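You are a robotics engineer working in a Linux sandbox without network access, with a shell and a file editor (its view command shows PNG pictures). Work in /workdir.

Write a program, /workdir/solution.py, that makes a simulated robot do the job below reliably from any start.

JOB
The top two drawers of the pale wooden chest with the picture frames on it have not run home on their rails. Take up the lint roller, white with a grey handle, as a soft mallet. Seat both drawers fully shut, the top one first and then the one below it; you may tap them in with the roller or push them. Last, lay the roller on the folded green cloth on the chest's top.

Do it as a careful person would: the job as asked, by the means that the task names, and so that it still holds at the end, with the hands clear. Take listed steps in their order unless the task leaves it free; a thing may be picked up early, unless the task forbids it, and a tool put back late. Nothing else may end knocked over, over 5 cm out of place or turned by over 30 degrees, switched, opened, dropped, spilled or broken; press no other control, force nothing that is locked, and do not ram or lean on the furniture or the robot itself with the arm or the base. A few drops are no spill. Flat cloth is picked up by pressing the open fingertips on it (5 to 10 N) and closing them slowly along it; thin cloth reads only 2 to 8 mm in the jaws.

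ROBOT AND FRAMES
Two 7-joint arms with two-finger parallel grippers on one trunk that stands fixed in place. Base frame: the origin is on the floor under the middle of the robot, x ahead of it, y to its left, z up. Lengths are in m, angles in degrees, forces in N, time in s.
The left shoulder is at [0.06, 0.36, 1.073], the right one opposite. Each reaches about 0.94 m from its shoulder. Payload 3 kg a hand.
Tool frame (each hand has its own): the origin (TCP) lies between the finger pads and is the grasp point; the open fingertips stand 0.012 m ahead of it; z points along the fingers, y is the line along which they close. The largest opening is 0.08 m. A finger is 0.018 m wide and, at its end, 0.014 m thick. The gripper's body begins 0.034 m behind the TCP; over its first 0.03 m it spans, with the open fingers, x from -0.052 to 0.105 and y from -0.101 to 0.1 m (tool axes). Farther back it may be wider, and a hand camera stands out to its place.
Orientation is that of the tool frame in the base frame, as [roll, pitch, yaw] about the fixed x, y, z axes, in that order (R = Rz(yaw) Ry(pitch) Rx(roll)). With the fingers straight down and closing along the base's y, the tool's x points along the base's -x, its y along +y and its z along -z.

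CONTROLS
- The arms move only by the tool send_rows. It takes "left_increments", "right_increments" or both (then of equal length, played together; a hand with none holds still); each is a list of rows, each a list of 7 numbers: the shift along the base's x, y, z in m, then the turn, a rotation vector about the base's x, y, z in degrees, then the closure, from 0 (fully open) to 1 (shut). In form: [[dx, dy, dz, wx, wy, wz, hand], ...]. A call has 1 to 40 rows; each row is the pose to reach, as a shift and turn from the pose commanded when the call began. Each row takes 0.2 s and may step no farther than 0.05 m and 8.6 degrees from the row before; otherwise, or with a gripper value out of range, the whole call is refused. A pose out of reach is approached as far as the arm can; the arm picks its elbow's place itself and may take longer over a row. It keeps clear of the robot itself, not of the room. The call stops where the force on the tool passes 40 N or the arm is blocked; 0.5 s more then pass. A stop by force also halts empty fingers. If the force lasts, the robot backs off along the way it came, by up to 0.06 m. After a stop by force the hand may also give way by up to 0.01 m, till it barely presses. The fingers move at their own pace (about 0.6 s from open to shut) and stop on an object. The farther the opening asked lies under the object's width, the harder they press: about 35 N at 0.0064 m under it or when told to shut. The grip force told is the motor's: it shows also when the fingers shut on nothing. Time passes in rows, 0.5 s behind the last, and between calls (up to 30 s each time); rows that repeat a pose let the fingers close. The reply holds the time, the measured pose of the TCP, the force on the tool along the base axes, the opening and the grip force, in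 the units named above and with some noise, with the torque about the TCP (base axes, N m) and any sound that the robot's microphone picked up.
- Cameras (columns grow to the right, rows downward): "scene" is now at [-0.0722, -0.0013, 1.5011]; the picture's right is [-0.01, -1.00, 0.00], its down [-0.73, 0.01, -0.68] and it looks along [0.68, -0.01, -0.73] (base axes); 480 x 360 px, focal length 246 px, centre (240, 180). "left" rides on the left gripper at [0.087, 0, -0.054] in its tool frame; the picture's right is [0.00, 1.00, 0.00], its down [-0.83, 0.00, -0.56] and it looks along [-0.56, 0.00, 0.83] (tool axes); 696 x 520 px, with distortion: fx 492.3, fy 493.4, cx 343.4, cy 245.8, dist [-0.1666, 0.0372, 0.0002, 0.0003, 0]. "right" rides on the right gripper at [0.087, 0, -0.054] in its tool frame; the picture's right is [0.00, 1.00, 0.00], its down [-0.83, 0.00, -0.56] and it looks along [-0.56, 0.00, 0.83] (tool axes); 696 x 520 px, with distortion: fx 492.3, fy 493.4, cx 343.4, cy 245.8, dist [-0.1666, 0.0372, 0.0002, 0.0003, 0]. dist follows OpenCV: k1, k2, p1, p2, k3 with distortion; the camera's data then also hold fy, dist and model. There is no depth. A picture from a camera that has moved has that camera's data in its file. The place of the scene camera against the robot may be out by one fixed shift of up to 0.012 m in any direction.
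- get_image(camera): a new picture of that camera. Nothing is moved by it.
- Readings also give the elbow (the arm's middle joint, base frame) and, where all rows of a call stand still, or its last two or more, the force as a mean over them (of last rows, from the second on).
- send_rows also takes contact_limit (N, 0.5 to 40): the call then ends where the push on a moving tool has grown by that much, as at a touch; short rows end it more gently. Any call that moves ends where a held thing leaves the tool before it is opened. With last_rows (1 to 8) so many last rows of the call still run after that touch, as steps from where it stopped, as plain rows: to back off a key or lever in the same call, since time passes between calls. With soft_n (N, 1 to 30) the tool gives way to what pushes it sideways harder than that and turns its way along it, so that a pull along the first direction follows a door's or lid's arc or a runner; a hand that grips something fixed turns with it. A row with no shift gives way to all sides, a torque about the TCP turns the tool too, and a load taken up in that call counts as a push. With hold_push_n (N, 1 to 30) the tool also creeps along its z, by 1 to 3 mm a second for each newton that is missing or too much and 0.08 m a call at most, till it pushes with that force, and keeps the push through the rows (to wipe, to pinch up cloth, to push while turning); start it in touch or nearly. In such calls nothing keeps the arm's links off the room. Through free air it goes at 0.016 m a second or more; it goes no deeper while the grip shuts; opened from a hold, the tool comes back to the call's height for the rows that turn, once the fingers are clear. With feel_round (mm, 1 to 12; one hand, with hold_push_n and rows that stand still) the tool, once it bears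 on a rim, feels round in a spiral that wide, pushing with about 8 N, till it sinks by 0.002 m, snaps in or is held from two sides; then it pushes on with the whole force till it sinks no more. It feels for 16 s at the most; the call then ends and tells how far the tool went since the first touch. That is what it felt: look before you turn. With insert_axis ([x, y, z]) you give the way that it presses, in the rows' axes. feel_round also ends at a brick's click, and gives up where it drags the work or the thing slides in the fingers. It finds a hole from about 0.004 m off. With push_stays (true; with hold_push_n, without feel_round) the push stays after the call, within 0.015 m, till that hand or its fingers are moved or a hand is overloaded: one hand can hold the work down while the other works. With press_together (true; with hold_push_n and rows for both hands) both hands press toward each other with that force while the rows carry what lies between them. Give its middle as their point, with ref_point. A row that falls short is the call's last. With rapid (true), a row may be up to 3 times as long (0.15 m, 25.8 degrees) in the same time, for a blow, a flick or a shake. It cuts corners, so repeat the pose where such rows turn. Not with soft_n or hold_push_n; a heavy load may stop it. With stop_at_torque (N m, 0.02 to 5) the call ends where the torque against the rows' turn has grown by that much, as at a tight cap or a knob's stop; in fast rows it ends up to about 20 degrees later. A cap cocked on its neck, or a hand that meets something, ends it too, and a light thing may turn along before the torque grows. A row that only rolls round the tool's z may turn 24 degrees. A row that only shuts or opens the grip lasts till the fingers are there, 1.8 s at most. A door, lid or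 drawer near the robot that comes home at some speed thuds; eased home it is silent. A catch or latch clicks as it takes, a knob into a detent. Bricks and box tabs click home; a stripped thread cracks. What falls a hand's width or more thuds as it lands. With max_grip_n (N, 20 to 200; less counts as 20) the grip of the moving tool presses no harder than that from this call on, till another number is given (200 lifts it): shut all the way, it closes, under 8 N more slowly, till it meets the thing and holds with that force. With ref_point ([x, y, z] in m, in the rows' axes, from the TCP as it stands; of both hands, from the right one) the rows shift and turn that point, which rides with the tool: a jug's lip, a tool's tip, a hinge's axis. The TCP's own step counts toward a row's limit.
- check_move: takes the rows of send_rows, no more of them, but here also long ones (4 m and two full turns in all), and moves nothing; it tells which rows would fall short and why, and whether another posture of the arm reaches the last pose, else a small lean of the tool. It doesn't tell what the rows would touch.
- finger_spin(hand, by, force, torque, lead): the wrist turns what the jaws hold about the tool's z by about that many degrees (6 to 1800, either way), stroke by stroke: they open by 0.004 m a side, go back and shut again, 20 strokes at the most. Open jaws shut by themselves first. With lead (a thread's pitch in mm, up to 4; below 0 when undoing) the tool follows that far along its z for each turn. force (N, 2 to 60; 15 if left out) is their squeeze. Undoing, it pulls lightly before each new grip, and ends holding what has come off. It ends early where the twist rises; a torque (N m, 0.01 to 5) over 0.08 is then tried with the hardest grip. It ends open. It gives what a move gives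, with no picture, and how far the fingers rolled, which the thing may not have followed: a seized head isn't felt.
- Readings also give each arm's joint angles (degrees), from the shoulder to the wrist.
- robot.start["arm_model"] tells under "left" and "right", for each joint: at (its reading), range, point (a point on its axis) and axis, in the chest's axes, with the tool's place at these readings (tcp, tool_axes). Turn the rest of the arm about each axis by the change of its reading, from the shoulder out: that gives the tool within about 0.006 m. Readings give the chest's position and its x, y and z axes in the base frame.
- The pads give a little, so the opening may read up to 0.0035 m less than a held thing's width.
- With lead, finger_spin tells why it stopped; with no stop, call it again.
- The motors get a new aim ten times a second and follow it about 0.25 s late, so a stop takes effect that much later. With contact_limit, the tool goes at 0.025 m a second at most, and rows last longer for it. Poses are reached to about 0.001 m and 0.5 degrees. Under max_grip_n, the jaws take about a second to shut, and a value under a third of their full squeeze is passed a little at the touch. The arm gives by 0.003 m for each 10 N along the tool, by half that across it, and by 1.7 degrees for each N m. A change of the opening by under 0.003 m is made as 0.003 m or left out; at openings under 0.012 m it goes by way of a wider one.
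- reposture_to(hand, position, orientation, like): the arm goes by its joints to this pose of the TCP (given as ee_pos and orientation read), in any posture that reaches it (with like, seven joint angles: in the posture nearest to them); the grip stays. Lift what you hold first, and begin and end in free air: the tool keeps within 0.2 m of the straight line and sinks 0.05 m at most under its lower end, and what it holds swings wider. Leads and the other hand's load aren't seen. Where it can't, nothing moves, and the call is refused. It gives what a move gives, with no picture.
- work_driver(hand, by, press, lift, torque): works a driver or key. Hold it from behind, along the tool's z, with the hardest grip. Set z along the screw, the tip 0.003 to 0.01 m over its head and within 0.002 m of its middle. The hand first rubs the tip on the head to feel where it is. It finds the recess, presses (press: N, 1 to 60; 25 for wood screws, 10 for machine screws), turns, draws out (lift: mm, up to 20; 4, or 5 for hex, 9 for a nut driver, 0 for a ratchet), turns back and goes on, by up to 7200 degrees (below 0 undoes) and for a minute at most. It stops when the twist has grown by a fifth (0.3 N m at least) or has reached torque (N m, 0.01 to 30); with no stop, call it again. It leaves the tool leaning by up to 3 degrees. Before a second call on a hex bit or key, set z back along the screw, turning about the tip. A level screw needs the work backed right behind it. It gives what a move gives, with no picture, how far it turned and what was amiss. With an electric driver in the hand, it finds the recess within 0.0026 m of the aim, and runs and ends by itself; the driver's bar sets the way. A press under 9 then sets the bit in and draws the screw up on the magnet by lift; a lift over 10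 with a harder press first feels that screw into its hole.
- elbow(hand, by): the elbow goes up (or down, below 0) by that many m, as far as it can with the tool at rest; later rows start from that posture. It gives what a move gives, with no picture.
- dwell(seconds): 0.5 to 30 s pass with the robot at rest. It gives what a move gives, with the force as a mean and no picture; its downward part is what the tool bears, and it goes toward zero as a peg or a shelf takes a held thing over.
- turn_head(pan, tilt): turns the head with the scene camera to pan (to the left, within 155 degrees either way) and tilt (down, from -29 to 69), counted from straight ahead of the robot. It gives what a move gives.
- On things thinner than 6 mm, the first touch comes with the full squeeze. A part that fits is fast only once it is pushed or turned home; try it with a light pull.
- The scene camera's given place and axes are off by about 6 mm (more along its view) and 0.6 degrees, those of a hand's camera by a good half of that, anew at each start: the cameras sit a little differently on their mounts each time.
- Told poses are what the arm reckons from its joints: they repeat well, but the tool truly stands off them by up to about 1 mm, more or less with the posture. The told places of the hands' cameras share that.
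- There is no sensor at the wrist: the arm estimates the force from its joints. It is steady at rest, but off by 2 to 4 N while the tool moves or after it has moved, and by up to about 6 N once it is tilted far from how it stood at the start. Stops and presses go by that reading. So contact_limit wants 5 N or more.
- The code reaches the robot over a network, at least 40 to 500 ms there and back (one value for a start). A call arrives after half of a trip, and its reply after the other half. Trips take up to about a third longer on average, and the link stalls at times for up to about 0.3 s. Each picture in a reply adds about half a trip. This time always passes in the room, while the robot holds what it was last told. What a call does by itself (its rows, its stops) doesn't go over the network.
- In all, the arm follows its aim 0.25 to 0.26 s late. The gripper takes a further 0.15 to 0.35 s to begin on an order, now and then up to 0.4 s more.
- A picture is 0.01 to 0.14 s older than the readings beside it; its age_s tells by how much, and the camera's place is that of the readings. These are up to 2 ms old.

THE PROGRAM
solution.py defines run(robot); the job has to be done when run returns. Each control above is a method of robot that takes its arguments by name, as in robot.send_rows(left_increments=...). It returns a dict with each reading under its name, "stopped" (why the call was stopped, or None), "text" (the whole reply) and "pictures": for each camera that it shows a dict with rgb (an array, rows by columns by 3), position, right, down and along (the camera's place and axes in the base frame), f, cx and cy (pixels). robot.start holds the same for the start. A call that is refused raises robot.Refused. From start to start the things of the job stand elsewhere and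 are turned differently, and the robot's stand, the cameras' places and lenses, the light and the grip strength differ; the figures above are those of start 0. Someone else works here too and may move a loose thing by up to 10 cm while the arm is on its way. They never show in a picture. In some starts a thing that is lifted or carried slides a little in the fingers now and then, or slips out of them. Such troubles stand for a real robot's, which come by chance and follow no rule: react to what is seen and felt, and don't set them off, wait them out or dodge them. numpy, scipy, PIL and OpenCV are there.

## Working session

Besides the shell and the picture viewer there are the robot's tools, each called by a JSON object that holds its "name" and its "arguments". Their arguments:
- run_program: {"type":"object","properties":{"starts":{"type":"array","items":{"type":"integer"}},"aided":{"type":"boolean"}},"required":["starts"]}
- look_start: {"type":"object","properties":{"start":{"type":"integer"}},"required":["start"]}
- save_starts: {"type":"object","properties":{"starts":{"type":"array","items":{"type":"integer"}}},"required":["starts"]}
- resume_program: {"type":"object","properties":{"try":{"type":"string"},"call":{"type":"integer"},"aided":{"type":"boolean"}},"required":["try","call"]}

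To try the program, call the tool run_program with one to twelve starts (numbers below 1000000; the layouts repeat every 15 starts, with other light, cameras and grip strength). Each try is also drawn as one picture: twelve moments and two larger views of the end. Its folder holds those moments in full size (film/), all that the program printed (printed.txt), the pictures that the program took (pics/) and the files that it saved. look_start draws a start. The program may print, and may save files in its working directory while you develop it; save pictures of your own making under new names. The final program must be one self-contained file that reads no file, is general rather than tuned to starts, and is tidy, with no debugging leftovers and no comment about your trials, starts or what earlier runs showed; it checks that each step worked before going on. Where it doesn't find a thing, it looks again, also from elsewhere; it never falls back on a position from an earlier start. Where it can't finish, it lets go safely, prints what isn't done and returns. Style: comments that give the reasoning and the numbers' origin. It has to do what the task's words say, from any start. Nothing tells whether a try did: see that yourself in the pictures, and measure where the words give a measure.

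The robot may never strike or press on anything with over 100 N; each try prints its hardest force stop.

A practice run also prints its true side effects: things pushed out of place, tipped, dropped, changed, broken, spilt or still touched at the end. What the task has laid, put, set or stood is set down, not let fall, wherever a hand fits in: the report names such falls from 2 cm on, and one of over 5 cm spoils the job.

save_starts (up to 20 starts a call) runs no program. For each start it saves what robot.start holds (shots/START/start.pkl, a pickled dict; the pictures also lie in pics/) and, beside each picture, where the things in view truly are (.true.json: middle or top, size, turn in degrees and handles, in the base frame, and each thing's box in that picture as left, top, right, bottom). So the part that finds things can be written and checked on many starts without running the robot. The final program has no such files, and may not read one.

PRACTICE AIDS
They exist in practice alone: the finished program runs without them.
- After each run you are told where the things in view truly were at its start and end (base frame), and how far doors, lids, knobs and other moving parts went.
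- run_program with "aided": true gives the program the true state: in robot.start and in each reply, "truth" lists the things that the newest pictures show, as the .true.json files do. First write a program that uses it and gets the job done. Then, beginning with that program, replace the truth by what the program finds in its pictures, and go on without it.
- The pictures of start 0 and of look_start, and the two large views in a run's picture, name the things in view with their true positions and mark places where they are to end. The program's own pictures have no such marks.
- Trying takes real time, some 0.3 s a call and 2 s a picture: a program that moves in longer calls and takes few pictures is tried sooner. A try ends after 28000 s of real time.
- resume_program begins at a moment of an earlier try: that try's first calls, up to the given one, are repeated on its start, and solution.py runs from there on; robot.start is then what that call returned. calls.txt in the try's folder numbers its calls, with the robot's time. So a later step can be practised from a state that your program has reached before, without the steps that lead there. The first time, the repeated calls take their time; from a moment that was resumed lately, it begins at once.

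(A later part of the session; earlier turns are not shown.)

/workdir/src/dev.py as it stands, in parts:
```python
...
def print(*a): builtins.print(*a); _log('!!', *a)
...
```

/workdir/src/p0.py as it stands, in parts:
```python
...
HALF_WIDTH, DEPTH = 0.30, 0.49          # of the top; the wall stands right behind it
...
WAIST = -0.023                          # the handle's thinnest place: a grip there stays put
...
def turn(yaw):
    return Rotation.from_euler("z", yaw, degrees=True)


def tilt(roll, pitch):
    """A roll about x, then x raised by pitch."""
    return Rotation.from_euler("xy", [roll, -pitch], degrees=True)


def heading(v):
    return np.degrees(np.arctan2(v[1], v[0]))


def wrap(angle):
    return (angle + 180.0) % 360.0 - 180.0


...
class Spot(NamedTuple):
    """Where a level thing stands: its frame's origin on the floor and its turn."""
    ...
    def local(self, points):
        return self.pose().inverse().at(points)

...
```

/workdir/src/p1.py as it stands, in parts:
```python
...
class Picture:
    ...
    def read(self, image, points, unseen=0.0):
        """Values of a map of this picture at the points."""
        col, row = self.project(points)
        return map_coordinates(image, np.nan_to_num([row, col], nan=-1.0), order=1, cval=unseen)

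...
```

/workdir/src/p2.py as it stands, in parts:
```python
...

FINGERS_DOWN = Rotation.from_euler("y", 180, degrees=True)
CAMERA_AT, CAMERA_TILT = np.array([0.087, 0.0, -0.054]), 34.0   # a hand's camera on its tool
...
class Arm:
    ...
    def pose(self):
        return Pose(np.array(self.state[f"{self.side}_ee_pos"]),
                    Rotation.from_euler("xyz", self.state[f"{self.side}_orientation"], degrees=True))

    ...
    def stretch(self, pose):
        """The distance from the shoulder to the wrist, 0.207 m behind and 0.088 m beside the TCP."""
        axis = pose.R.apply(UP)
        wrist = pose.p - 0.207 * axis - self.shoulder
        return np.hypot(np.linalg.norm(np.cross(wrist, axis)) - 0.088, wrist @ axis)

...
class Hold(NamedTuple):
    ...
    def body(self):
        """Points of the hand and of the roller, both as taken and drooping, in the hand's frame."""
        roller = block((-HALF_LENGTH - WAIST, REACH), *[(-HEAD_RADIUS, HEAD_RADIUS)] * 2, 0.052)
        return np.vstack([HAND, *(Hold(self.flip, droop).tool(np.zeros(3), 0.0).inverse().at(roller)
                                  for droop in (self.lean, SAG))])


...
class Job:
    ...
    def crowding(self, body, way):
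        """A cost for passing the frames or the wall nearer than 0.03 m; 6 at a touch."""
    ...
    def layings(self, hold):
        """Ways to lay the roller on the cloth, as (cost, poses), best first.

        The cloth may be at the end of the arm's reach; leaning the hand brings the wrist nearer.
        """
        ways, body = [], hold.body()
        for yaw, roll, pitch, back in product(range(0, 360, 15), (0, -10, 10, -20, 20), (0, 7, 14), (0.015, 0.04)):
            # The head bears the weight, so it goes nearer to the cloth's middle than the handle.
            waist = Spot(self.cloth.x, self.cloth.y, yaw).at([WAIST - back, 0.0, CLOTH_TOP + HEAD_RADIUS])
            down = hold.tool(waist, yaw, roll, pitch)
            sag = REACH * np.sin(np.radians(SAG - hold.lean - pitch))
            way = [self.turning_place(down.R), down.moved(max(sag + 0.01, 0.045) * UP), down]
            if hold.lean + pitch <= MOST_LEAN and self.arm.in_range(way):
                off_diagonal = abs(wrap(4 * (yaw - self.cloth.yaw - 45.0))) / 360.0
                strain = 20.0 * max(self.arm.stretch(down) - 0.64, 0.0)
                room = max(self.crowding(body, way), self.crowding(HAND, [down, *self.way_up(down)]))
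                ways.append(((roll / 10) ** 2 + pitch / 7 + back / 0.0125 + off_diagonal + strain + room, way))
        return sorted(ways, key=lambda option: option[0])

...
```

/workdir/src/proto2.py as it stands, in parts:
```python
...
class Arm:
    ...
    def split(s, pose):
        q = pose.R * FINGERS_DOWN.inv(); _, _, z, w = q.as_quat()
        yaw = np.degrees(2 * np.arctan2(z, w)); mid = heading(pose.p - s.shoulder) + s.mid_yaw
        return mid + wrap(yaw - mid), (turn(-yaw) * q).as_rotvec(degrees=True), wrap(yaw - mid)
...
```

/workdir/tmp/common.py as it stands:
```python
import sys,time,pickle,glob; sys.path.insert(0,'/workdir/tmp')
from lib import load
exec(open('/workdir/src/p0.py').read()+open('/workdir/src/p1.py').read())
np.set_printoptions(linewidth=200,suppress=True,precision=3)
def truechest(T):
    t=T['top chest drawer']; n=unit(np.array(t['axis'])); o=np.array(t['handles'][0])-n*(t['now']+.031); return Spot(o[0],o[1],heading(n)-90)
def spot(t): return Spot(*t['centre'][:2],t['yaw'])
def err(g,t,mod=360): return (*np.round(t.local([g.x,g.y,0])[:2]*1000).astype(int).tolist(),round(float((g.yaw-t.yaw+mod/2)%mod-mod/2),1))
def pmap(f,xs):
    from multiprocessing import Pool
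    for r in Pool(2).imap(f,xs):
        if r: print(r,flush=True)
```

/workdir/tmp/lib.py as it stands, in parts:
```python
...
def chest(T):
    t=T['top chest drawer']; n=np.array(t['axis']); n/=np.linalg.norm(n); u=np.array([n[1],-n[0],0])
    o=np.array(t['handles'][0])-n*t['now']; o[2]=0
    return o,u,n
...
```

View /workdir/tmp/a.png

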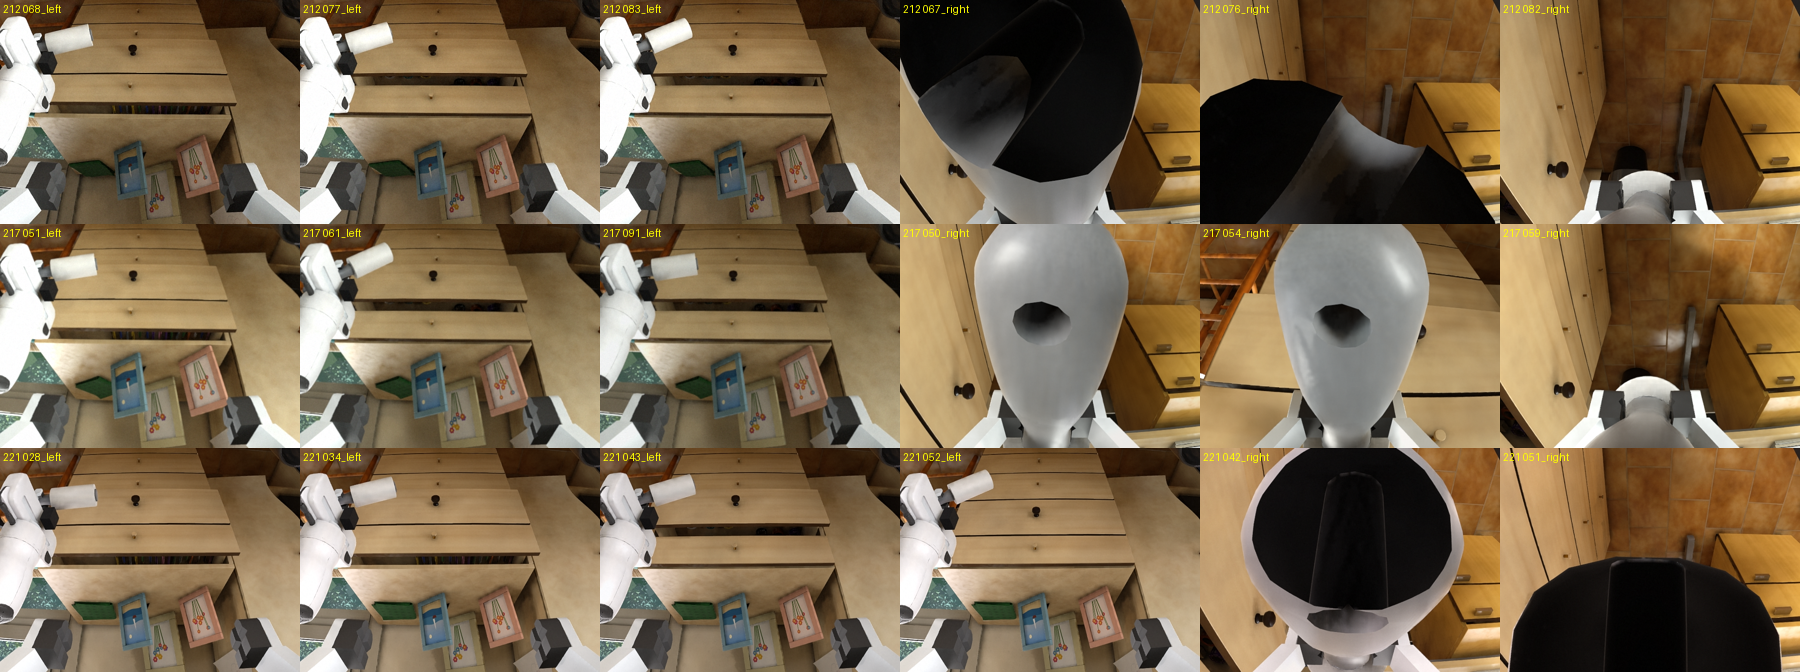

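{"name": "run_program", "arguments": {"starts": [222,223,224,225,226,227,228,229,230,231,232,233]}}

```text
start 222: the program ran to its end; ended at 112 s after 50 calls; force stops 0; side effects: none; picture: runs/024_start222/film.png
truly, at the start (base frame, m): lint roller middle [0.629, -0.088, 1.046], turned 146.0 degrees; top chest drawer middle [0.762, 0.018, 0.944], slid to 0.05 (shut 0.0, open 0.36); fourth chest drawer middle [0.758, 0.023, 0.784], slid to 0.05 (shut 0.0, open 0.36); folded cleaning cloth middle [0.819, -0.337, 1.03], turned 57.0 degrees; photo frame middle [0.849, -0.069, 1.109], turned -93.0 degrees; pinned note middle [0.696, -0.359, 0.867], its own corners [[0.643, -0.342, 0.86], [0.717, -0.396, 0.823], [0.739, -0.394, 0.891], [0.67, -0.325, 0.912]], 39% lying open
truly, at the end (base frame, m): lint roller middle [0.795, -0.347, 1.066], turned 15.0 degrees; top chest drawer middle [0.798, -0.017, 0.944], slid to -0.0 (shut 0.0, open 0.36); fourth chest drawer middle [0.793, -0.013, 0.784], slid to -0.0 (shut 0.0, open 0.36); folded cleaning cloth middle [0.819, -0.337, 1.03], turned 57.0 degrees; window handle middle [0.71, -0.54, 1.5], turned to 0.0 degrees (shut 0.0, open 90.0); photo frame middle [0.849, -0.069, 1.109], turned -93.0 degrees
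truly, parts that move: top chest drawer slides from 0 (shut) to 360 (open) mm: 50 at the start, -0 to 50 on the way, -0 at the end; fourth chest drawer slides from 0 (shut) to 360 (open) mm: 50 at the start, -0 to 50 on the way, -0 at the end; window handle turns from 0 (shut) to 90 (open) degrees: 0 at the start, 0 to 0 on the way, 0 at the end; third chest drawer slides from 0 (shut) to 360 (open) mm: 0 at the start, 0 to 0 on the way, 0 at the end
Both drawers are shut and the roller lies on the cloth.

start 223: the program ran to its end; ended at 106 s after 50 calls; force stops 0; side effects: none; picture: runs/024_start223/film.png
truly, at the start (base frame, m): lint roller middle [0.42, -0.564, 1.046], turned 95.0 degrees; top chest drawer middle [0.652, -0.526, 0.944], slid to 0.05 (shut 0.0, open 0.36); fourth chest drawer middle [0.652, -0.52, 0.784], slid to 0.05 (shut 0.0, open 0.36); folded cleaning cloth middle [0.448, -0.822, 1.03], turned 43.0 degrees; photo frame middle [0.62, -0.594, 1.109], turned -138.0 degrees; colouring pencil middle [0.584, -0.471, 0.931], turned 179.0 degrees; colouring pencil middle [0.606, -0.467, 0.931], turned -180.0 degrees
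truly, at the end (base frame, m): lint roller middle [0.406, -0.795, 1.066], turned -44.0 degrees; top chest drawer middle [0.652, -0.576, 0.944], slid to -0.0 (shut 0.0, open 0.36); fourth chest drawer middle [0.652, -0.57, 0.784], slid to -0.0 (shut 0.0, open 0.36); folded cleaning cloth middle [0.448, -0.822, 1.03], turned 43.0 degrees; photo frame middle [0.62, -0.594, 1.109], turned -138.0 degrees
truly, parts that move: top chest drawer slides from 0 (shut) to 360 (open) mm: 50 at the start, -0 to 50 on the way, -0 at the end; fourth chest drawer slides from 0 (shut) to 360 (open) mm: 50 at the start, -0 to 50 on the way, -0 at the end; third chest drawer slides from 0 (shut) to 360 (open) mm: 0 at the start, 0 to 0 on the way, 0 at the end
Both drawers are shut and the roller lies on the cloth.

start 224: the program ran to its end; ended at 121 s after 50 calls; force stops 0; side effects: none; picture: runs/024_start224/film.png
truly, at the start (base frame, m): lint roller middle [0.63, -0.1, 1.046], turned -167.0 degrees; top chest drawer middle [0.798, 0.054, 0.944], slid to 0.05 (shut 0.0, open 0.36); fourth chest drawer middle [0.793, 0.058, 0.784], slid to 0.05 (shut 0.0, open 0.36); folded cleaning cloth middle [0.849, -0.298, 1.03], turned -91.0 degrees
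truly, at the end (base frame, m): lint roller middle [0.828, -0.314, 1.066], turned 15.0 degrees; top chest drawer middle [0.833, 0.018, 0.944], slid to -0.0 (shut 0.0, open 0.36); fourth chest drawer middle [0.829, 0.023, 0.784], slid to -0.0 (shut 0.0, open 0.36); folded cleaning cloth middle [0.849, -0.298, 1.03], turned -91.0 degrees; photo frame middle [0.88, -0.029, 1.109], turned -93.0 degrees
truly, parts that move: top chest drawer slides from 0 (shut) to 360 (open) mm: 50 at the start, -0 to 50 on the way, -0 at the end; fourth chest drawer slides from 0 (shut) to 360 (open) mm: 50 at the start, -0 to 50 on the way, -0 at the end; third chest drawer slides from 0 (shut) to 360 (open) mm: 0 at the start, 0 to 0 on the way, 0 at the end
Both drawers are shut and the roller lies on the cloth.

start 225: the program ran to its end; ended at 118 s after 60 calls; force stops 0; side effects: none; picture: runs/024_start225/film.png
truly, at the start (base frame, m): lint roller middle [0.585, -0.008, 1.046], turned 42.0 degrees; top chest drawer middle [0.762, 0.089, 0.944], slid to 0.05 (shut 0.0, open 0.36); fourth chest drawer middle [0.758, 0.094, 0.784], slid to 0.05 (shut 0.0, open 0.36); folded cleaning cloth middle [0.749, -0.222, 1.03], turned -168.0 degrees; photo frame middle [0.793, 0.023, 1.109], turned -93.0 degrees
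truly, at the end (base frame, m): lint roller middle [0.742, -0.237, 1.066], turned 60.0 degrees; top chest drawer middle [0.798, 0.054, 0.944], slid to -0.0 (shut 0.0, open 0.36); fourth chest drawer middle [0.793, 0.058, 0.784], slid to -0.0 (shut 0.0, open 0.36); folded cleaning cloth middle [0.749, -0.222, 1.03], turned -168.0 degrees; window handle middle [0.71, -0.469, 1.5], turned to 0.0 degrees (shut 0.0, open 90.0); photo frame middle [0.793, 0.023, 1.109], turned -93.0 degrees
truly, parts that move: top chest drawer slides from 0 (shut) to 360 (open) mm: 50 at the start, -0 to 50 on the way, -0 at the end; fourth chest drawer slides from 0 (shut) to 360 (open) mm: 50 at the start, -0 to 50 on the way, -0 at the end; window handle turns from 0 (shut) to 90 (open) degrees: 0 at the start, 0 to 0 on the way, 0 at the end; third chest drawer slides from 0 (shut) to 360 (open) mm: 0 at the start, 0 to 0 on the way, 0 at the end
Setback: the roller is not where it was seen.
Both drawers are shut and the roller lies on the cloth.

start 226: the program ran to its end; ended at 106 s after 50 calls; force stops 0; side effects: none; picture: runs/024_start226/film.png
truly, at the start (base frame, m): lint roller middle [0.658, -0.008, 1.046], turned 45.0 degrees; top chest drawer middle [0.833, 0.089, 0.944], slid to 0.05 (shut 0.0, open 0.36); fourth chest drawer middle [0.829, 0.094, 0.784], slid to 0.05 (shut 0.0, open 0.36); folded cleaning cloth middle [0.745, -0.138, 1.03], turned -30.0 degrees; photo frame middle [0.861, 0.062, 1.109], turned -93.0 degrees; colouring pencil middle [0.746, 0.08, 0.931], turned -136.0 degrees; photo frame middle [0.995, 0.251, 1.109], turned -83.0 degrees; pinned note middle [0.641, -0.158, 0.815], its own corners [[0.542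, -0.093, 0.698], [0.721, -0.254, 0.701], [0.725, -0.238, 0.939], [0.555, -0.068, 0.931]], 10% lying open; colouring pencil middle [0.759, 0.099, 0.931], turned -135.0 degrees
truly, at the end (base frame, m): lint roller middle [0.731, -0.144, 1.066], turned 15.0 degrees; top chest drawer middle [0.868, 0.054, 0.944], slid to -0.0 (shut 0.0, open 0.36); fourth chest drawer middle [0.864, 0.058, 0.784], slid to -0.0 (shut 0.0, open 0.36); folded cleaning cloth middle [0.745, -0.138, 1.03], turned -30.0 degrees; photo frame middle [0.861, 0.062, 1.109], turned -93.0 degrees
truly, parts that move: top chest drawer slides from 0 (shut) to 360 (open) mm: 50 at the start, -0 to 50 on the way, -0 at the end; fourth chest drawer slides from 0 (shut) to 360 (open) mm: 50 at the start, -0 to 50 on the way, -0 at the end; third chest drawer slides from 0 (shut) to 360 (open) mm: 0 at the start, 0 to 0 on the way, 0 at the end
Both drawers are shut and the roller lies on the cloth.

start 227: the program ran to its end; ended at 103 s after 50 calls; force stops 0; side effects: none; picture: runs/024_start227/film.png
truly, at the start (base frame, m): lint roller middle [0.622, -0.196, 1.046], turned 153.0 degrees; top chest drawer middle [0.762, 0.018, 0.944], slid to 0.05 (shut 0.0, open 0.36); fourth chest drawer middle [0.758, 0.023, 0.784], slid to 0.05 (shut 0.0, open 0.36); folded cleaning cloth middle [0.837, -0.337, 1.03], turned 64.0 degrees; photo frame middle [0.838, -0.058, 1.109], turned -93.0 degrees; colouring pencil middle [0.675, 0.009, 0.931], turned -136.0 degrees
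truly, at the end (base frame, m): lint roller middle [0.792, -0.345, 1.066], turned 15.0 degrees; top chest drawer middle [0.798, -0.017, 0.944], slid to -0.0 (shut 0.0, open 0.36); fourth chest drawer middle [0.793, -0.013, 0.784], slid to -0.0 (shut 0.0, open 0.36); folded cleaning cloth middle [0.837, -0.337, 1.03], turned 64.0 degrees; photo frame middle [0.838, -0.058, 1.109], turned -93.0 degrees
truly, parts that move: top chest drawer slides from 0 (shut) to 360 (open) mm: 50 at the start, -0 to 50 on the way, -0 at the end; fourth chest drawer slides from 0 (shut) to 360 (open) mm: 50 at the start, -0 to 50 on the way, -0 at the end; third chest drawer slides from 0 (shut) to 360 (open) mm: 0 at the start, 0 to 0 on the way, 0 at the end
Both drawers are shut and the roller lies on the cloth.

start 228: the program ran to its end; ended at 94 s after 50 calls; force stops 0; side effects: none; picture: runs/024_start228/film.png
truly, at the start (base frame, m): lint roller middle [0.576, 0.004, 1.046], turned 45.0 degrees; top chest drawer middle [0.762, 0.089, 0.944], slid to 0.05 (shut 0.0, open 0.36); fourth chest drawer middle [0.758, 0.093, 0.784], slid to 0.05 (shut 0.0, open 0.36); folded cleaning cloth middle [0.785, -0.205, 1.03], turned -24.0 degrees; photo frame middle [0.778, 0.073, 1.109], turned -93.0 degrees; photo frame middle [0.912, 0.263, 1.109], turned -83.0 degrees; colouring pencil middle [0.732, 0.152, 0.931], turned -136.0 degrees; colouring pencil middle [0.688, 0.098, 0.931], turned -135.0 degrees; colouring pencil middle [0.753, 0.165, 0.931], turned -134.0 degrees; colouring pencil middle [0.675, 0.08, 0.931], turned -136.0 degrees; colouring pencil middle [0.709, 0.111, 0.931], turned -135.0 degrees; colouring pencil middle [0.728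, 0.121, 0.931], turned -134.0 degrees; colouring pencil middle [0.779, 0.171, 0.931], turned -134.0 degrees
truly, at the end (base frame, m): lint roller middle [0.767, -0.209, 1.066], turned 15.0 degrees; top chest drawer middle [0.798, 0.054, 0.944], slid to -0.0 (shut 0.0, open 0.36); fourth chest drawer middle [0.793, 0.058, 0.784], slid to -0.0 (shut 0.0, open 0.36); folded cleaning cloth middle [0.785, -0.205, 1.03], turned -24.0 degrees; window handle middle [0.71, -0.47, 1.5], turned to 0.0 degrees (shut 0.0, open 90.0); photo frame middle [0.778, 0.073, 1.109], turned -93.0 degrees
truly, parts that move: top chest drawer slides from 0 (shut) to 360 (open) mm: 50 at the start, -0 to 50 on the way, -0 at the end; fourth chest drawer slides from 0 (shut) to 360 (open) mm: 50 at the start, -0 to 50 on the way, -0 at the end; window handle turns from 0 (shut) to 90 (open) degrees: 0 at the start, 0 to 0 on the way, 0 at the end; third chest drawer slides from 0 (shut) to 360 (open) mm: 0 at the start, 0 to 0 on the way, 0 at the end
Both drawers are shut and the roller lies on the cloth.

start 229: the program ran to its end; ended at 104 s after 50 calls; force stops 0; side effects: none; picture: runs/024_start229/film.png
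truly, at the start (base frame, m): lint roller middle [0.623, -0.04, 1.046], turned -9.0 degrees; top chest drawer middle [0.762, 0.089, 0.944], slid to 0.05 (shut 0.0, open 0.36); fourth chest drawer middle [0.758, 0.093, 0.784], slid to 0.05 (shut 0.0, open 0.36); folded cleaning cloth middle [0.849, -0.235, 1.03], turned -121.0 degrees; photo frame middle [0.779, 0.072, 1.109], turned -93.0 degrees; window handle middle [0.71, -0.47, 1.5], turned to 0.0 degrees (shut 0.0, open 90.0); photo frame middle [0.914, 0.261, 1.109], turned -83.0 degrees; colouring pencil middle [0.675, 0.08, 0.931], turned -136.0 degrees; photo frame middle [0.985, 0.009, 1.141], turned -97.0 degrees; pinned note middle [0.696, -0.288, 0.867], its own corners [[0.643, -0.271, 0.86], [0.717, -0.325, 0.823], [0.739, -0.324, 0.891], [0.67, -0.255, 0.912]], 39% lying open; colouring pencil middle [0.688, 0.098, 0.931], turned -135.0 degrees; colouring pencil middle [0.709, 0.111, 0.931], turned -135.0 degrees; colouring pencil middle [0.732, 0.152, 0.931], turned -136.0 degrees
truly, at the end (base frame, m): lint roller middle [0.825, -0.245, 1.066], turned 15.0 degrees; top chest drawer middle [0.798, 0.054, 0.944], slid to -0.0 (shut 0.0, open 0.36); fourth chest drawer middle [0.793, 0.058, 0.784], slid to -0.0 (shut 0.0, open 0.36); folded cleaning cloth middle [0.849, -0.235, 1.03], turned -121.0 degrees; window handle middle [0.71, -0.47, 1.5], turned to 0.0 degrees (shut 0.0, open 90.0); photo frame middle [0.779, 0.072, 1.109], turned -93.0 degrees
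truly, parts that move: top chest drawer slides from 0 (shut) to 360 (open) mm: 50 at the start, -0 to 50 on the way, -0 at the end; fourth chest drawer slides from 0 (shut) to 360 (open) mm: 50 at the start, -0 to 50 on the way, -0 at the end; window handle turns from 0 (shut) to 90 (open) degrees: 0 at the start, 0 to 0 on the way, 0 at the end; third chest drawer slides from 0 (shut) to 360 (open) mm: 0 at the start, 0 to 0 on the way, 0 at the end
Both drawers are shut and the roller lies on the cloth.

start 230: the program ran to its end; ended at 90 s after 50 calls; force stops 0; side effects: none; picture: runs/024_start230/film.png
truly, at the start (base frame, m): lint roller middle [0.571, 0.008, 1.046], turned 45.0 degrees; top chest drawer middle [0.762, 0.089, 0.944], slid to 0.05 (shut 0.0, open 0.36); fourth chest drawer middle [0.758, 0.093, 0.784], slid to 0.05 (shut 0.0, open 0.36); folded cleaning cloth middle [0.81, -0.211, 1.03], turned -138.0 degrees; photo frame middle [0.774, 0.077, 1.109], turned -93.0 degrees; photo frame middle [0.908, 0.267, 1.109], turned -83.0 degrees; colouring pencil middle [0.675, 0.08, 0.931], turned -136.0 degrees
truly, at the end (base frame, m): lint roller middle [0.794, -0.216, 1.066], turned -1.0 degrees; top chest drawer middle [0.798, 0.054, 0.944], slid to -0.0 (shut 0.0, open 0.36); fourth chest drawer middle [0.793, 0.058, 0.784], slid to -0.0 (shut 0.0, open 0.36); folded cleaning cloth middle [0.81, -0.211, 1.03], turned -138.0 degrees; window handle middle [0.71, -0.47, 1.5], turned to 0.0 degrees (shut 0.0, open 90.0); photo frame middle [0.774, 0.077, 1.109], turned -93.0 degrees
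truly, parts that move: top chest drawer slides from 0 (shut) to 360 (open) mm: 50 at the start, -0 to 50 on the way, -0 at the end; fourth chest drawer slides from 0 (shut) to 360 (open) mm: 50 at the start, -0 to 50 on the way, -0 at the end; window handle turns from 0 (shut) to 90 (open) degrees: 0 at the start, 0 to 0 on the way, 0 at the end; third chest drawer slides from 0 (shut) to 360 (open) mm: 0 at the start, 0 to 0 on the way, 0 at the end
Both drawers are shut and the roller lies on the cloth.

start 231: the program ran to its end; ended at 136 s after 67 calls; force stops 0; side effects: none; picture: runs/024_start231/film.png
truly, at the start (base frame, m): lint roller middle [0.667, -0.052, 1.046], turned -100.0 degrees; top chest drawer middle [0.833, 0.089, 0.944], slid to 0.05 (shut 0.0, open 0.36); fourth chest drawer middle [0.829, 0.093, 0.784], slid to 0.05 (shut 0.0, open 0.36); folded cleaning cloth middle [0.87, -0.233, 1.03], turned -147.0 degrees
truly, at the end (base frame, m): lint roller middle [0.855, -0.238, 1.066], turned 0.0 degrees; top chest drawer middle [0.868, 0.054, 0.944], slid to -0.0 (shut 0.0, open 0.36); fourth chest drawer middle [0.864, 0.058, 0.784], slid to -0.0 (shut 0.0, open 0.36); folded cleaning cloth middle [0.87, -0.233, 1.03], turned -147.0 degrees; photo frame middle [0.907, 0.015, 1.109], turned -93.0 degrees
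truly, parts that move: top chest drawer slides from 0 (shut) to 360 (open) mm: 50 at the start, -0 to 50 on the way, -0 at the end; fourth chest drawer slides from 0 (shut) to 360 (open) mm: 50 at the start, -0 to 50 on the way, -0 at the end; third chest drawer slides from 0 (shut) to 360 (open) mm: 0 at the start, 0 to 0 on the way, 0 at the end
Both drawers are shut and the roller lies on the cloth.

start 232: the program ran to its end; ended at 155 s after 83 calls; force stops 0; side effects: none; picture: runs/024_start232/film.png
truly, at the start (base frame, m): lint roller middle [0.705, -0.073, 1.046], turned -149.0 degrees; top chest drawer middle [0.833, 0.089, 0.944], slid to 0.05 (shut 0.0, open 0.36); fourth chest drawer middle [0.829, 0.093, 0.784], slid to 0.05 (shut 0.0, open 0.36); folded cleaning cloth middle [0.882, -0.178, 1.03], turned -8.0 degrees; photo frame middle [0.844, 0.077, 1.109], turned -93.0 degrees; colouring pencil middle [0.746, 0.08, 0.931], turned -136.0 degrees; photo frame middle [0.979, 0.267, 1.109], turned -83.0 degrees; colouring pencil middle [0.759, 0.098, 0.931], turned -135.0 degrees
truly, at the end (base frame, m): lint roller middle [0.871, -0.168, 1.066], turned 0.0 degrees; top chest drawer middle [0.868, 0.054, 0.944], slid to -0.0 (shut 0.0, open 0.36); fourth chest drawer middle [0.864, 0.058, 0.784], slid to -0.0 (shut 0.0, open 0.36); folded cleaning cloth middle [0.882, -0.178, 1.03], turned -8.0 degrees; photo frame middle [0.844, 0.077, 1.109], turned -93.0 degrees
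truly, parts that move: top chest drawer slides from 0 (shut) to 360 (open) mm: 50 at the start, -0 to 50 on the way, -0 at the end; fourth chest drawer slides from 0 (shut) to 360 (open) mm: 50 at the start, -0 to 50 on the way, -0 at the end; window handle turns from 0 (shut) to 90 (open) degrees: 0 at the start, 0 to 0 on the way, 0 at the end; third chest drawer slides from 0 (shut) to 360 (open) mm: 0 at the start, 0 to 0 on the way, 0 at the end
Setback: the roller is not where it was seen.
Both drawers are shut and the roller lies on the cloth.

start 233: the program ran to its end; ended at 130 s after 78 calls; force stops 0; side effects: none; picture: runs/024_start233/film.png
truly, at the start (base frame, m): lint roller middle [0.66, -0.112, 1.046], turned -143.0 degrees; top chest drawer middle [0.833, 0.018, 0.944], slid to 0.05 (shut 0.0, open 0.36); fourth chest drawer middle [0.829, 0.023, 0.784], slid to 0.05 (shut 0.0, open 0.36); folded cleaning cloth middle [0.8, -0.255, 1.03], turned 123.0 degrees; colouring pencil middle [0.803, 0.082, 0.931], turned -136.0 degrees; colouring pencil middle [0.759, 0.028, 0.931], turned -135.0 degrees; colouring pencil middle [0.824, 0.094, 0.931], turned -134.0 degrees; colouring pencil middle [0.78, 0.04, 0.931], turned -135.0 degrees; colouring pencil middle [0.746, 0.009, 0.931], turned -136.0 degrees; colouring pencil middle [0.799, 0.05, 0.931], turned -134.0 degrees; colouring pencil middle [0.85, 0.1, 0.931], turned -134.0 degrees; colouring pencil middle [0.874, 0.137, 0.931], turned -134.0 degrees; colouring pencil middle [0.872, 0.111, 0.931], turned -134.0 degrees; colouring pencil middle [0.888, 0.153, 0.931], turned -136.0 degrees; colouring pencil middle [0.899, 0.172, 0.931], turned -136.0 degrees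; photo frame middle [0.919, -0.068, 1.109], turned -93.0 degrees
truly, at the end (base frame, m): lint roller middle [0.781, -0.252, 1.066], turned -16.0 degrees; top chest drawer middle [0.868, -0.017, 0.944], slid to -0.0 (shut 0.0, open 0.36); fourth chest drawer middle [0.864, -0.013, 0.784], slid to -0.0 (shut 0.0, open 0.36); folded cleaning cloth middle [0.8, -0.255, 1.03], turned 123.0 degrees; photo frame middle [0.919, -0.068, 1.109], turned -93.0 degrees
truly, parts that move: top chest drawer slides from 0 (shut) to 360 (open) mm: 50 at the start, -0 to 50 on the way, -0 at the end; fourth chest drawer slides from 0 (shut) to 360 (open) mm: 50 at the start, -0 to 50 on the way, -0 at the end; third chest drawer slides from 0 (shut) to 360 (open) mm: 0 at the start, 0 to 0 on the way, 0 at the end
Both drawers are shut and the roller lies on the cloth.
```

View /workdir/runs/024_start223/film.png

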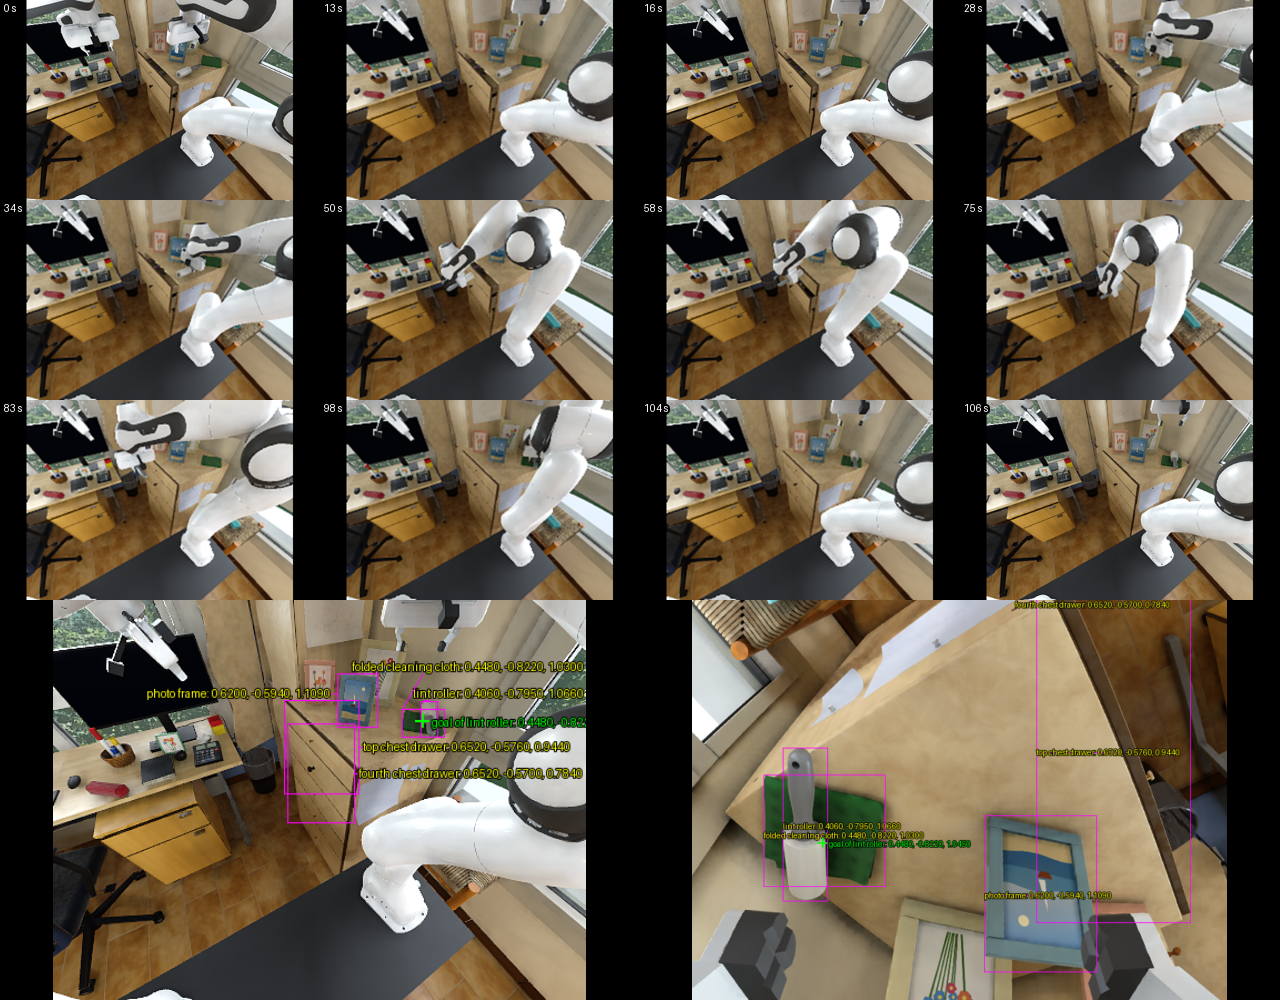

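```bash
cd /workdir; cat src/dev.py; ls tmp | tr '\n' ' '; ls runs | grep '^022' | tr '\n' ' '; ls runs/022_start122; ls runs/024_start223/pics | head -8
```

```text
# ---- development logging (not part of the final program)
import pickle, builtins, time, traceback
def _log(*a): builtins.print(*a, file=open('log.txt', 'a'))
_pics = []
def _fmt(v):
    if isinstance(v, Pose): return f'P({np.round(v.p,3).tolist()},{v.yaw:.0f})'
    if isinstance(v, Spot): return f'S({v.x:.3f},{v.y:.3f},{v.yaw:.1f})'
    if isinstance(v, Hold): return str(tuple(v))
    if isinstance(v, (float, np.floating)): return f'{v:.4f}'
    if isinstance(v, dict): return '{' + ', '.join(f'{k}:{_fmt(x)}' for k, x in v.items()) + '}'
    if isinstance(v, (list, tuple)): return '[' + ', '.join(map(_fmt, v[:4])) + ']'
    return str(v)[:100]
def _trace(owner, name, show=True):
    f = owner[name] if isinstance(owner, dict) else getattr(owner, name)
    def g(*a, **k):
        if not show: _log('>', name, *[x for x in a if isinstance(x, str)])
        t = time.process_time(); r = f(*a, **k)
        if show: _log('  ', name, *[x for x in a if isinstance(x, str)], '->', _fmt(r), f'{time.process_time()-t:.1f}s')
        return r
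    if isinstance(owner, dict): owner[name] = g
    else: setattr(owner, name, g)
for _n in ('find_cloth', 'fit_chest', 'find_frames', 'fit_roller', 'fit_droop', 'handle_width', 'drawer_out'): _trace(globals(), _n)
for _n in ('survey', 'take', 'inspect', 'push', 'park', 'line_up', 'lay', 'set_down', 'withdraw', 'turn_round'): _trace(Job, _n, False)
for _n in ('plan_grasp', 'first_in_reach'): _trace(Job, _n)
_send, _look, _run, _layings = Arm.send, Job.look, run, Job.layings
def _s(self, poses, **o):
    r = _send(self, poses, **o); st = self.state; s = self.side
    _log(f"     {s[0]} t{st['time']} n{len(poses)} {o.get('contact_limit','')} p {st[s+'_ee_pos']} e {np.round((self.pose.p-poses[-1].p)*1000).astype(int).tolist()} F {st[s+'_force']} gap {self.gap} q7 {st[s+'_joint angles'][6]} rot {(self.pose.R*poses[-1].R.inv()).magnitude()*57.3:.0f} elb {np.round(st[s+'_elbow'],2).tolist()}", (r or '')[:60])
    return r
def _l(self, cam):
    p = _look(self, cam); _pics.append((cam, p.data, {k: v for k, v in self.state.items() if k not in ('pictures', 'arm_model')})); _log('     pic', len(_pics) - 1, cam)
    for t in self.state.get('truth', []):
        if t['name'] == 'lint roller':
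            h = self.arm.pose.inverse().at(np.array(t['centre'])); g = np.array(t['handles'][0]) - t['centre']
            _log('       TRUE roller', t['centre'], t['yaw'], 'pitch', round(np.degrees(np.arctan2(g[2], np.hypot(*g[:2]))), 1), 'in hand', np.round(h * 1000))
    return p
def _ly(self, hold):
    r = _layings(self, hold); _log('   layings', _fmt(list(hold)), len(r), r and f'{r[0][0]:.2f}'); return r
Arm.send, Job.look, Job.layings = _s, _l, _ly
def print(*a): builtins.print(*a); _log('!!', *a)
def run(robot):
    try: _run(robot)
    finally: pickle.dump(_pics, open('pics.pkl', 'wb'))
a.png b.png cal.py common.py elb.py harness.py lib.py log.txt m_left.png m_right.png m_scene.png mont.py ov.py ov2.py ov3.py ov4.py proto_head.py r1.py r2.py r3.py show.py showk.py showp.py solution_012.py summ.py t10.py t11.py t12.py t13.py t14.py t2.py t3.py t4.py t5.py t6.py t7.py t8.py t9.py t_chest.py t_col.py t_col2.py tr.py 022_start121 022_start122 022_start123 022_start125 022_start126 022_start127 022_start128 022_start129 022_start130 022_start132 022_start133 022_start134 calls.txt
film
film.png
log.txt
pics
pics.pkl
printed.txt
solution.py
000_left.json
000_left.png
000_right.json
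000_right.png
000_scene.json
000_scene.png
007_left.json
007_left.png
```

```bash
cd /workdir; for s in 122 133 132; do echo == $s; grep -E "fit_chest|find_cloth|find_frames|first_in_reach|plan_grasp" runs/022_start$s/log.txt | cut -c1-200 | tail -9; done; ls shots | tr '\n' ' '; sed -n 1,40p tmp/t14.py
```

```text
== 122
   fit_chest -> [228.5866, S(0.690,0.097,45.0)] 1.0s
   fit_chest -> [208.4820, S(0.681,0.087,44.9)] 1.1s
   fit_chest -> [164.2189, S(0.694,0.096,44.9)] 0.6s
   find_cloth -> S(0.836,-0.340,63.8) 0.1s
   find_frames -> {blue:S(0.800,-0.057,266.4), pink:S(0.929,0.134,272.2), beige:S(1.004,-0.125,268.8)} 1.5s
   plan_grasp -> [(0, 0), 0, [P([0.548, -0.236, 1.24],-27), P([0.645, -0.212, 1.136],-27), P([0.645, -0.212, 1.046],-27)]] 3.2s
   first_in_reach -> [P([0.46, 0.005, 1.15],180), P([0.773, -0.34, 1.14],180), P([0.773, -0.34, 1.066],180)] 0.0s
   find_cloth -> S(0.837,-0.342,65.9) 0.1s
   find_frames -> {blue:S(0.800,-0.057,266.2), pink:S(0.930,0.133,272.4), beige:S(1.004,-0.124,268.2)} 1.3s
== 133
   fit_chest -> [178.0959, S(0.630,-0.406,-0.0)] 1.0s
   fit_chest -> [88.7186, S(0.616,-0.414,357.4)] 1.0s
   fit_chest -> [145.9618, S(0.652,-0.423,0.1)] 0.7s
   find_cloth -> S(0.440,-0.814,42.5) 0.1s
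   find_frames -> {blue:S(0.590,-0.562,221.9), pink:S(0.812,-0.519,227.8), beige:S(0.701,-0.750,213.8)} 1.4s
   plan_grasp -> [(0, 0), 0, [P([0.332, -0.532, 1.24],-85), P([0.416, -0.586, 1.136],-85), P([0.416, -0.586, 1.046],-85)]] 5.8s
   first_in_reach -> [P([0.422, -0.324, 1.15],150), P([0.407, -0.795, 1.112],150), P([0.407, -0.795, 1.066],150)] 0.0s
   find_cloth -> S(0.431,-0.815,35.9) 0.1s
   find_frames -> {blue:S(0.590,-0.561,221.6), pink:S(0.812,-0.518,227.3), beige:S(0.701,-0.751,215.1)} 1.4s
== 132
   fit_chest -> [205.3544, S(0.682,0.105,44.9)] 1.2s
   fit_chest -> [143.5635, S(0.667,0.097,46.9)] 1.0s
   fit_chest -> [144.1425, S(0.703,0.092,44.9)] 0.7s
   find_cloth -> S(0.814,-0.331,57.6) 0.1s
   find_frames -> {blue:S(0.811,-0.058,268.4), pink:S(0.946,0.121,276.5), beige:S(1.006,-0.126,282.6)} 1.3s
   plan_grasp -> [(0, 0), 0, [P([0.554, -0.137, 1.24],-34), P([0.645, -0.095, 1.136],-34), P([0.645, -0.095, 1.046],-34)]] 2.9s
   first_in_reach -> [P([0.47, 0.0, 1.15],180), P([0.776, -0.331, 1.146],180), P([0.776, -0.331, 1.066],180)] 0.0s
   find_cloth -> S(0.814,-0.331,58.7) 0.1s
   find_frames -> {blue:S(0.811,-0.058,268.2), pink:S(0.946,0.129,275.2), beige:S(1.009,-0.131,283.6)} 1.3s
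0 1 10 11 12 13 14 15 16 17 18 19 2 20 21 22 23 24 25 26 27 28 29 3 30 31 32 33 34 35 36 37 4 43 5 58 6 7 8 9 from common import *
exec(open('/workdir/src/p2.py').read())
import re,types
def job(d):
    s=int(d.split('start')[-1]); L=open(d+'/log.txt').read()
    st=pickle.load(open(f'/workdir/shots/{s%15}/start.pkl','rb'))
    J=Job(types.SimpleNamespace(start=st)); J.watcher,J.arm=J.arms
    sp=lambda m: Spot(*map(float,m))
    J.chest=sp(re.findall(r'fit_chest -> \[\S+ S\((\S+),(\S+),(\S+)\)',L)[-1]); J.cloth=sp(re.findall(r'find_cloth -> S\((\S+),(\S+),(\S+)\)',L)[0])
    J.frames={m[0]:sp(m[1:]) for m in re.findall(r'(\w+):S\(([^,]+),([^,]+),([^)]+)\)',re.findall(r'find_frames.*',L)[0])}
    o=[]
    for dr in (30,58):
        t=time.process_time(); W=J.parkings(dr); t=time.process_time()-t
        if W:
            c,w=W[0]; o.append(f'{len(W)} c{c:.1f} crowd{J.crowding(Hold(0,np.degrees(np.arccos(-w[-1].R.apply(UP)[2]))).body(),w):.1f} {np.round(J.chest.local(w[-1].p)[:2],2)} y{wrap(w[-1].yaw+180-J.chest.yaw):.0f} lean{np.degrees(np.arccos(-w[-1].R.apply(UP)[2])):.0f} st{J.arm.stretch(w[1]):.2f} {t:.1f}s')
        else: o.append('NONE')
    return f'{s%15} cloth{np.round(J.chest.local(J.cloth.pose().p)[:2],2)} '+' | '.join(o)
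D={int(d.split('start')[-1])%15:d for d in sorted(glob.glob('../runs/011*')+glob.glob('../runs/012*'))}
pmap(job,[D[k] for k in sorted(D)])
```

```bash
cd /workdir/tmp; cat > t15.py <<'E'
from common import *
src=open('/workdir/src/p2.py').read()
import re,types,sys
def load(src):
    g=dict(globals()); exec(src,g); return g
variants={'now':src,
 'three':src.replace('(0.015, 0.04))','(0.015, 0.028, 0.04))'),
 'zero':src.replace('(0.015, 0.04))','(0.01, 0.025))')}
G={k:load(v) for k,v in variants.items()}
def job(d):
    s=int(d.split('start')[-1]); L=open(d+'/log.txt').read()
    st=pickle.load(open(f'/workdir/shots/{s%15}/start.pkl','rb'))
    o=[]
    for k,g in G.items():
        J=g['Job'](types.SimpleNamespace(start=st)); J.watcher,J.arm=J.arms
        sp=lambda m: Spot(*map(float,m))
        J.chest=sp(re.findall(r'fit_chest -> \[\S+ S\((\S+),(\S+),(\S+)\)',L)[-1]); J.cloth=sp(re.findall(r'find_cloth -> S\((\S+),(\S+),(\S+)\)',L)[0])
        J.frames={m[0]:sp(m[1:]) for m in re.findall(r'(\w+):S\(([^,]+),([^,]+),([^)]+)\)',re.findall(r'find_frames.*',L)[0])}
        for lean in (0,20):
            h=g['Hold'](0,lean); W=J.layings(h)
            c,w=W[0]; yaw=heading((w[-1].R*(tilt(0,lean)*g['FINGERS_DOWN']).inv()).apply([1,0,0]))
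            back=np.linalg.norm(w[-1].p[:2]-np.array(J.cloth[:2]))+WAIST
            tip=J.chest.local(w[-1].p+turn(yaw).apply([g['REACH'],0,0]))
            o.append(f'{k}{lean}: c{c:.1f} cr{J.crowding(h.body(),w):.1f} b{back:.3f} y{wrap(yaw-J.chest.yaw):.0f} st{J.arm.stretch(w[-1]):.2f} tipgap{tip[1]+DEPTH:.3f}')
    return f'{s%15} cloth{np.round(J.chest.local(J.cloth.pose().p)[:2],2)}\n   '+'\n   '.join(' | '.join(o[i:i+2]) for i in (0,2,4))
D={int(d.split('start')[-1])%15:d for d in sorted(glob.glob('../runs/011*')+glob.glob('../runs/012*')+glob.glob('../runs/022*'))}
pmap(job,[D[k] for k in (2,4,6,7,12,13,14)])
E
python3 t15.py
```

```text
2 cloth[-0.22 -0.38]
   now0: c2.4 cr0.0 b0.015 y-30 st0.65 tipgap0.063 | now20: c1.2 cr0.0 b0.015 y-30 st0.58 tipgap0.063
   three0: c2.4 cr0.0 b0.028 y-30 st0.64 tipgap0.070 | three20: c1.2 cr0.0 b0.015 y-30 st0.58 tipgap0.063
   zero0: c2.2 cr0.0 b0.025 y-30 st0.65 tipgap0.068 | zero20: c0.9 cr0.1 b0.010 y-30 st0.59 tipgap0.061
4 cloth[-0.17 -0.39]
   now0: c4.7 cr0.0 b0.040 y-45 st0.66 tipgap0.050 | now20: c3.0 cr0.8 b0.015 y-30 st0.63 tipgap0.052
   three0: c4.7 cr0.0 b0.040 y-45 st0.66 tipgap0.050 | three20: c2.9 cr0.6 b0.028 y-30 st0.62 tipgap0.058
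   zero0: c4.8 cr0.3 b0.025 y-30 st0.67 tipgap0.057 | zero20: c2.9 cr0.9 b0.025 y-30 st0.62 tipgap0.057
6 cloth[-0.19 -0.35]
   now0: c17.3 cr12.7 b0.015 y-15 st0.69 tipgap0.120 | now20: c14.4 cr12.8 b0.015 y-30 st0.65 tipgap0.098
   three0: c17.3 cr12.7 b0.015 y-15 st0.69 tipgap0.120 | three20: c14.4 cr12.8 b0.015 y-30 st0.65 tipgap0.098
   zero0: c17.2 cr13.4 b0.010 y-30 st0.67 tipgap0.095 | zero20: c14.4 cr13.2 b0.010 y-45 st0.65 tipgap0.075
7 cloth[-0.16 -0.33]
   now0: c4.6 cr0.0 b0.015 y-45 st0.69 tipgap0.094 | now20: c2.2 cr0.0 b0.015 y-45 st0.67 tipgap0.094
   three0: c4.6 cr0.0 b0.015 y-45 st0.69 tipgap0.094 | three20: c2.2 cr0.0 b0.015 y-45 st0.67 tipgap0.094
   zero0: c5.1 cr0.0 b0.010 y-75 st0.69 tipgap0.065 | zero20: c1.8 cr0.0 b0.010 y-45 st0.67 tipgap0.091
12 cloth[-0.22 -0.37]
   now0: c1.6 cr0.0 b0.015 y-30 st0.66 tipgap0.075 | now20: c1.2 cr0.0 b0.015 y-30 st0.58 tipgap0.075
   three0: c1.6 cr0.0 b0.015 y-30 st0.66 tipgap0.075 | three20: c1.2 cr0.0 b0.015 y-30 st0.58 tipgap0.075
   zero0: c1.3 cr0.0 b0.010 y-30 st0.66 tipgap0.072 | zero20: c0.8 cr0.0 b0.010 y-30 st0.59 tipgap0.072
13 cloth[-0.22 -0.37]
   now0: c1.7 cr0.0 b0.015 y-45 st0.49 tipgap0.051 | now20: c1.7 cr0.0 b0.015 y-45 st0.41 tipgap0.051
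   three0: c1.7 cr0.0 b0.015 y-45 st0.49 tipgap0.051 | three20: c1.7 cr0.0 b0.015 y-45 st0.41 tipgap0.051
   zero0: c1.3 cr0.1 b0.010 y-45 st0.49 tipgap0.048 | zero20: c1.7 cr0.4 b0.010 y-45 st0.42 tipgap0.048
14 cloth[-0.22 -0.38]
   now0: c3.1 cr0.2 b0.015 y-30 st0.66 tipgap0.064 | now20: c1.5 cr0.0 b0.015 y-30 st0.61 tipgap0.064
   three0: c3.1 cr0.2 b0.015 y-30 st0.66 tipgap0.064 | three20: c1.5 cr0.0 b0.015 y-30 st0.61 tipgap0.064
   zero0: c3.1 cr0.0 b0.025 y-30 st0.68 tipgap0.069 | zero20: c1.1 cr0.0 b0.010 y-30 st0.62 tipgap0.062
```

```bash
cd /workdir; grep -E "find_frames|layings|find_cloth" runs/022_start126/log.txt | cut -c1-170 | head -24; grep -E "find_frames" runs/01[12]_start{6,111,21}/log.txt 2>/dev/null | cut -c1-190; python3 - <<'E'
import json,glob
for f in sorted(glob.glob('/workdir/shots/6/pics/*.true.json')):
    for t in json.load(open(f)):
        if 'frame' in t['name']: print(f[-22:],t.get('centre'),t.get('yaw'),t.get('size'))
E
```

```text
   find_cloth -> S(0.870,-0.234,35.0) 0.7s
   find_cloth -> S(0.874,-0.236,35.3) 0.1s
   find_frames -> {blue:S(0.870,0.018,267.2), pink:S(1.005,0.196,272.3), beige:S(0.631,-0.084,247.7)} 1.2s
   layings [0, 0] 110 17.56
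   layings [0, 10] 198 15.29
   layings [0, -10] 30 19.91
   find_cloth -> S(0.873,-0.236,35.4) 0.1s
   find_frames -> {blue:S(0.870,0.017,267.3), pink:S(1.005,0.196,271.7), beige:S(0.975,0.272,126.6)} 1.3s
   layings [0, 0] 111 3.95
   layings [0, 10] 203 2.25
   layings [0, -10] 30 6.99
   find_cloth -> S(0.873,-0.236,35.2) 0.1s
   find_frames -> {blue:S(0.863,0.015,265.8), pink:S(1.005,0.196,272.3), beige:S(0.600,-0.087,158.5)} 1.3s
   layings [0, 0] 111 15.38
   layings [0, 10] 198 14.16
   layings [0, -10] 30 18.81
   find_cloth -> S(0.873,-0.234,34.9) 0.1s
   find_frames -> {blue:S(0.870,0.018,267.1), pink:S(1.005,0.196,271.5), beige:S(1.051,-0.045,272.6)} 1.3s
   layings [0, 0] 111 3.98
   layings [0, 10] 198 2.27
   layings [0, -10] 30 7.00
   layings [0, 3.8336] 150 3.21
   find_cloth -> S(0.871,-0.236,32.8) 0.1s
   find_frames -> {blue:S(0.870,0.017,267.0), pink:S(1.005,0.197,271.2)} 1.3s
runs/012_start111/log.txt:   find_frames -> {blue:S(0.870,0.015,267.8), pink:S(1.008,0.195,275.2), beige:S(1.082,-0.044,262.1)} 1.2s
runs/012_start111/log.txt:   find_frames -> {blue:S(0.870,0.015,267.9), pink:S(1.007,0.197,274.0), beige:S(1.081,-0.043,261.5)} 1.0s
runs/012_start111/log.txt:   find_frames -> {blue:S(0.870,0.016,267.7), pink:S(1.007,0.198,274.1), beige:S(1.080,-0.043,262.5)} 1.1sTraceback (most recent call last):
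  File "<stdin>", line 4, in <module>
TypeError: string indices must be integers, not 'str'
```

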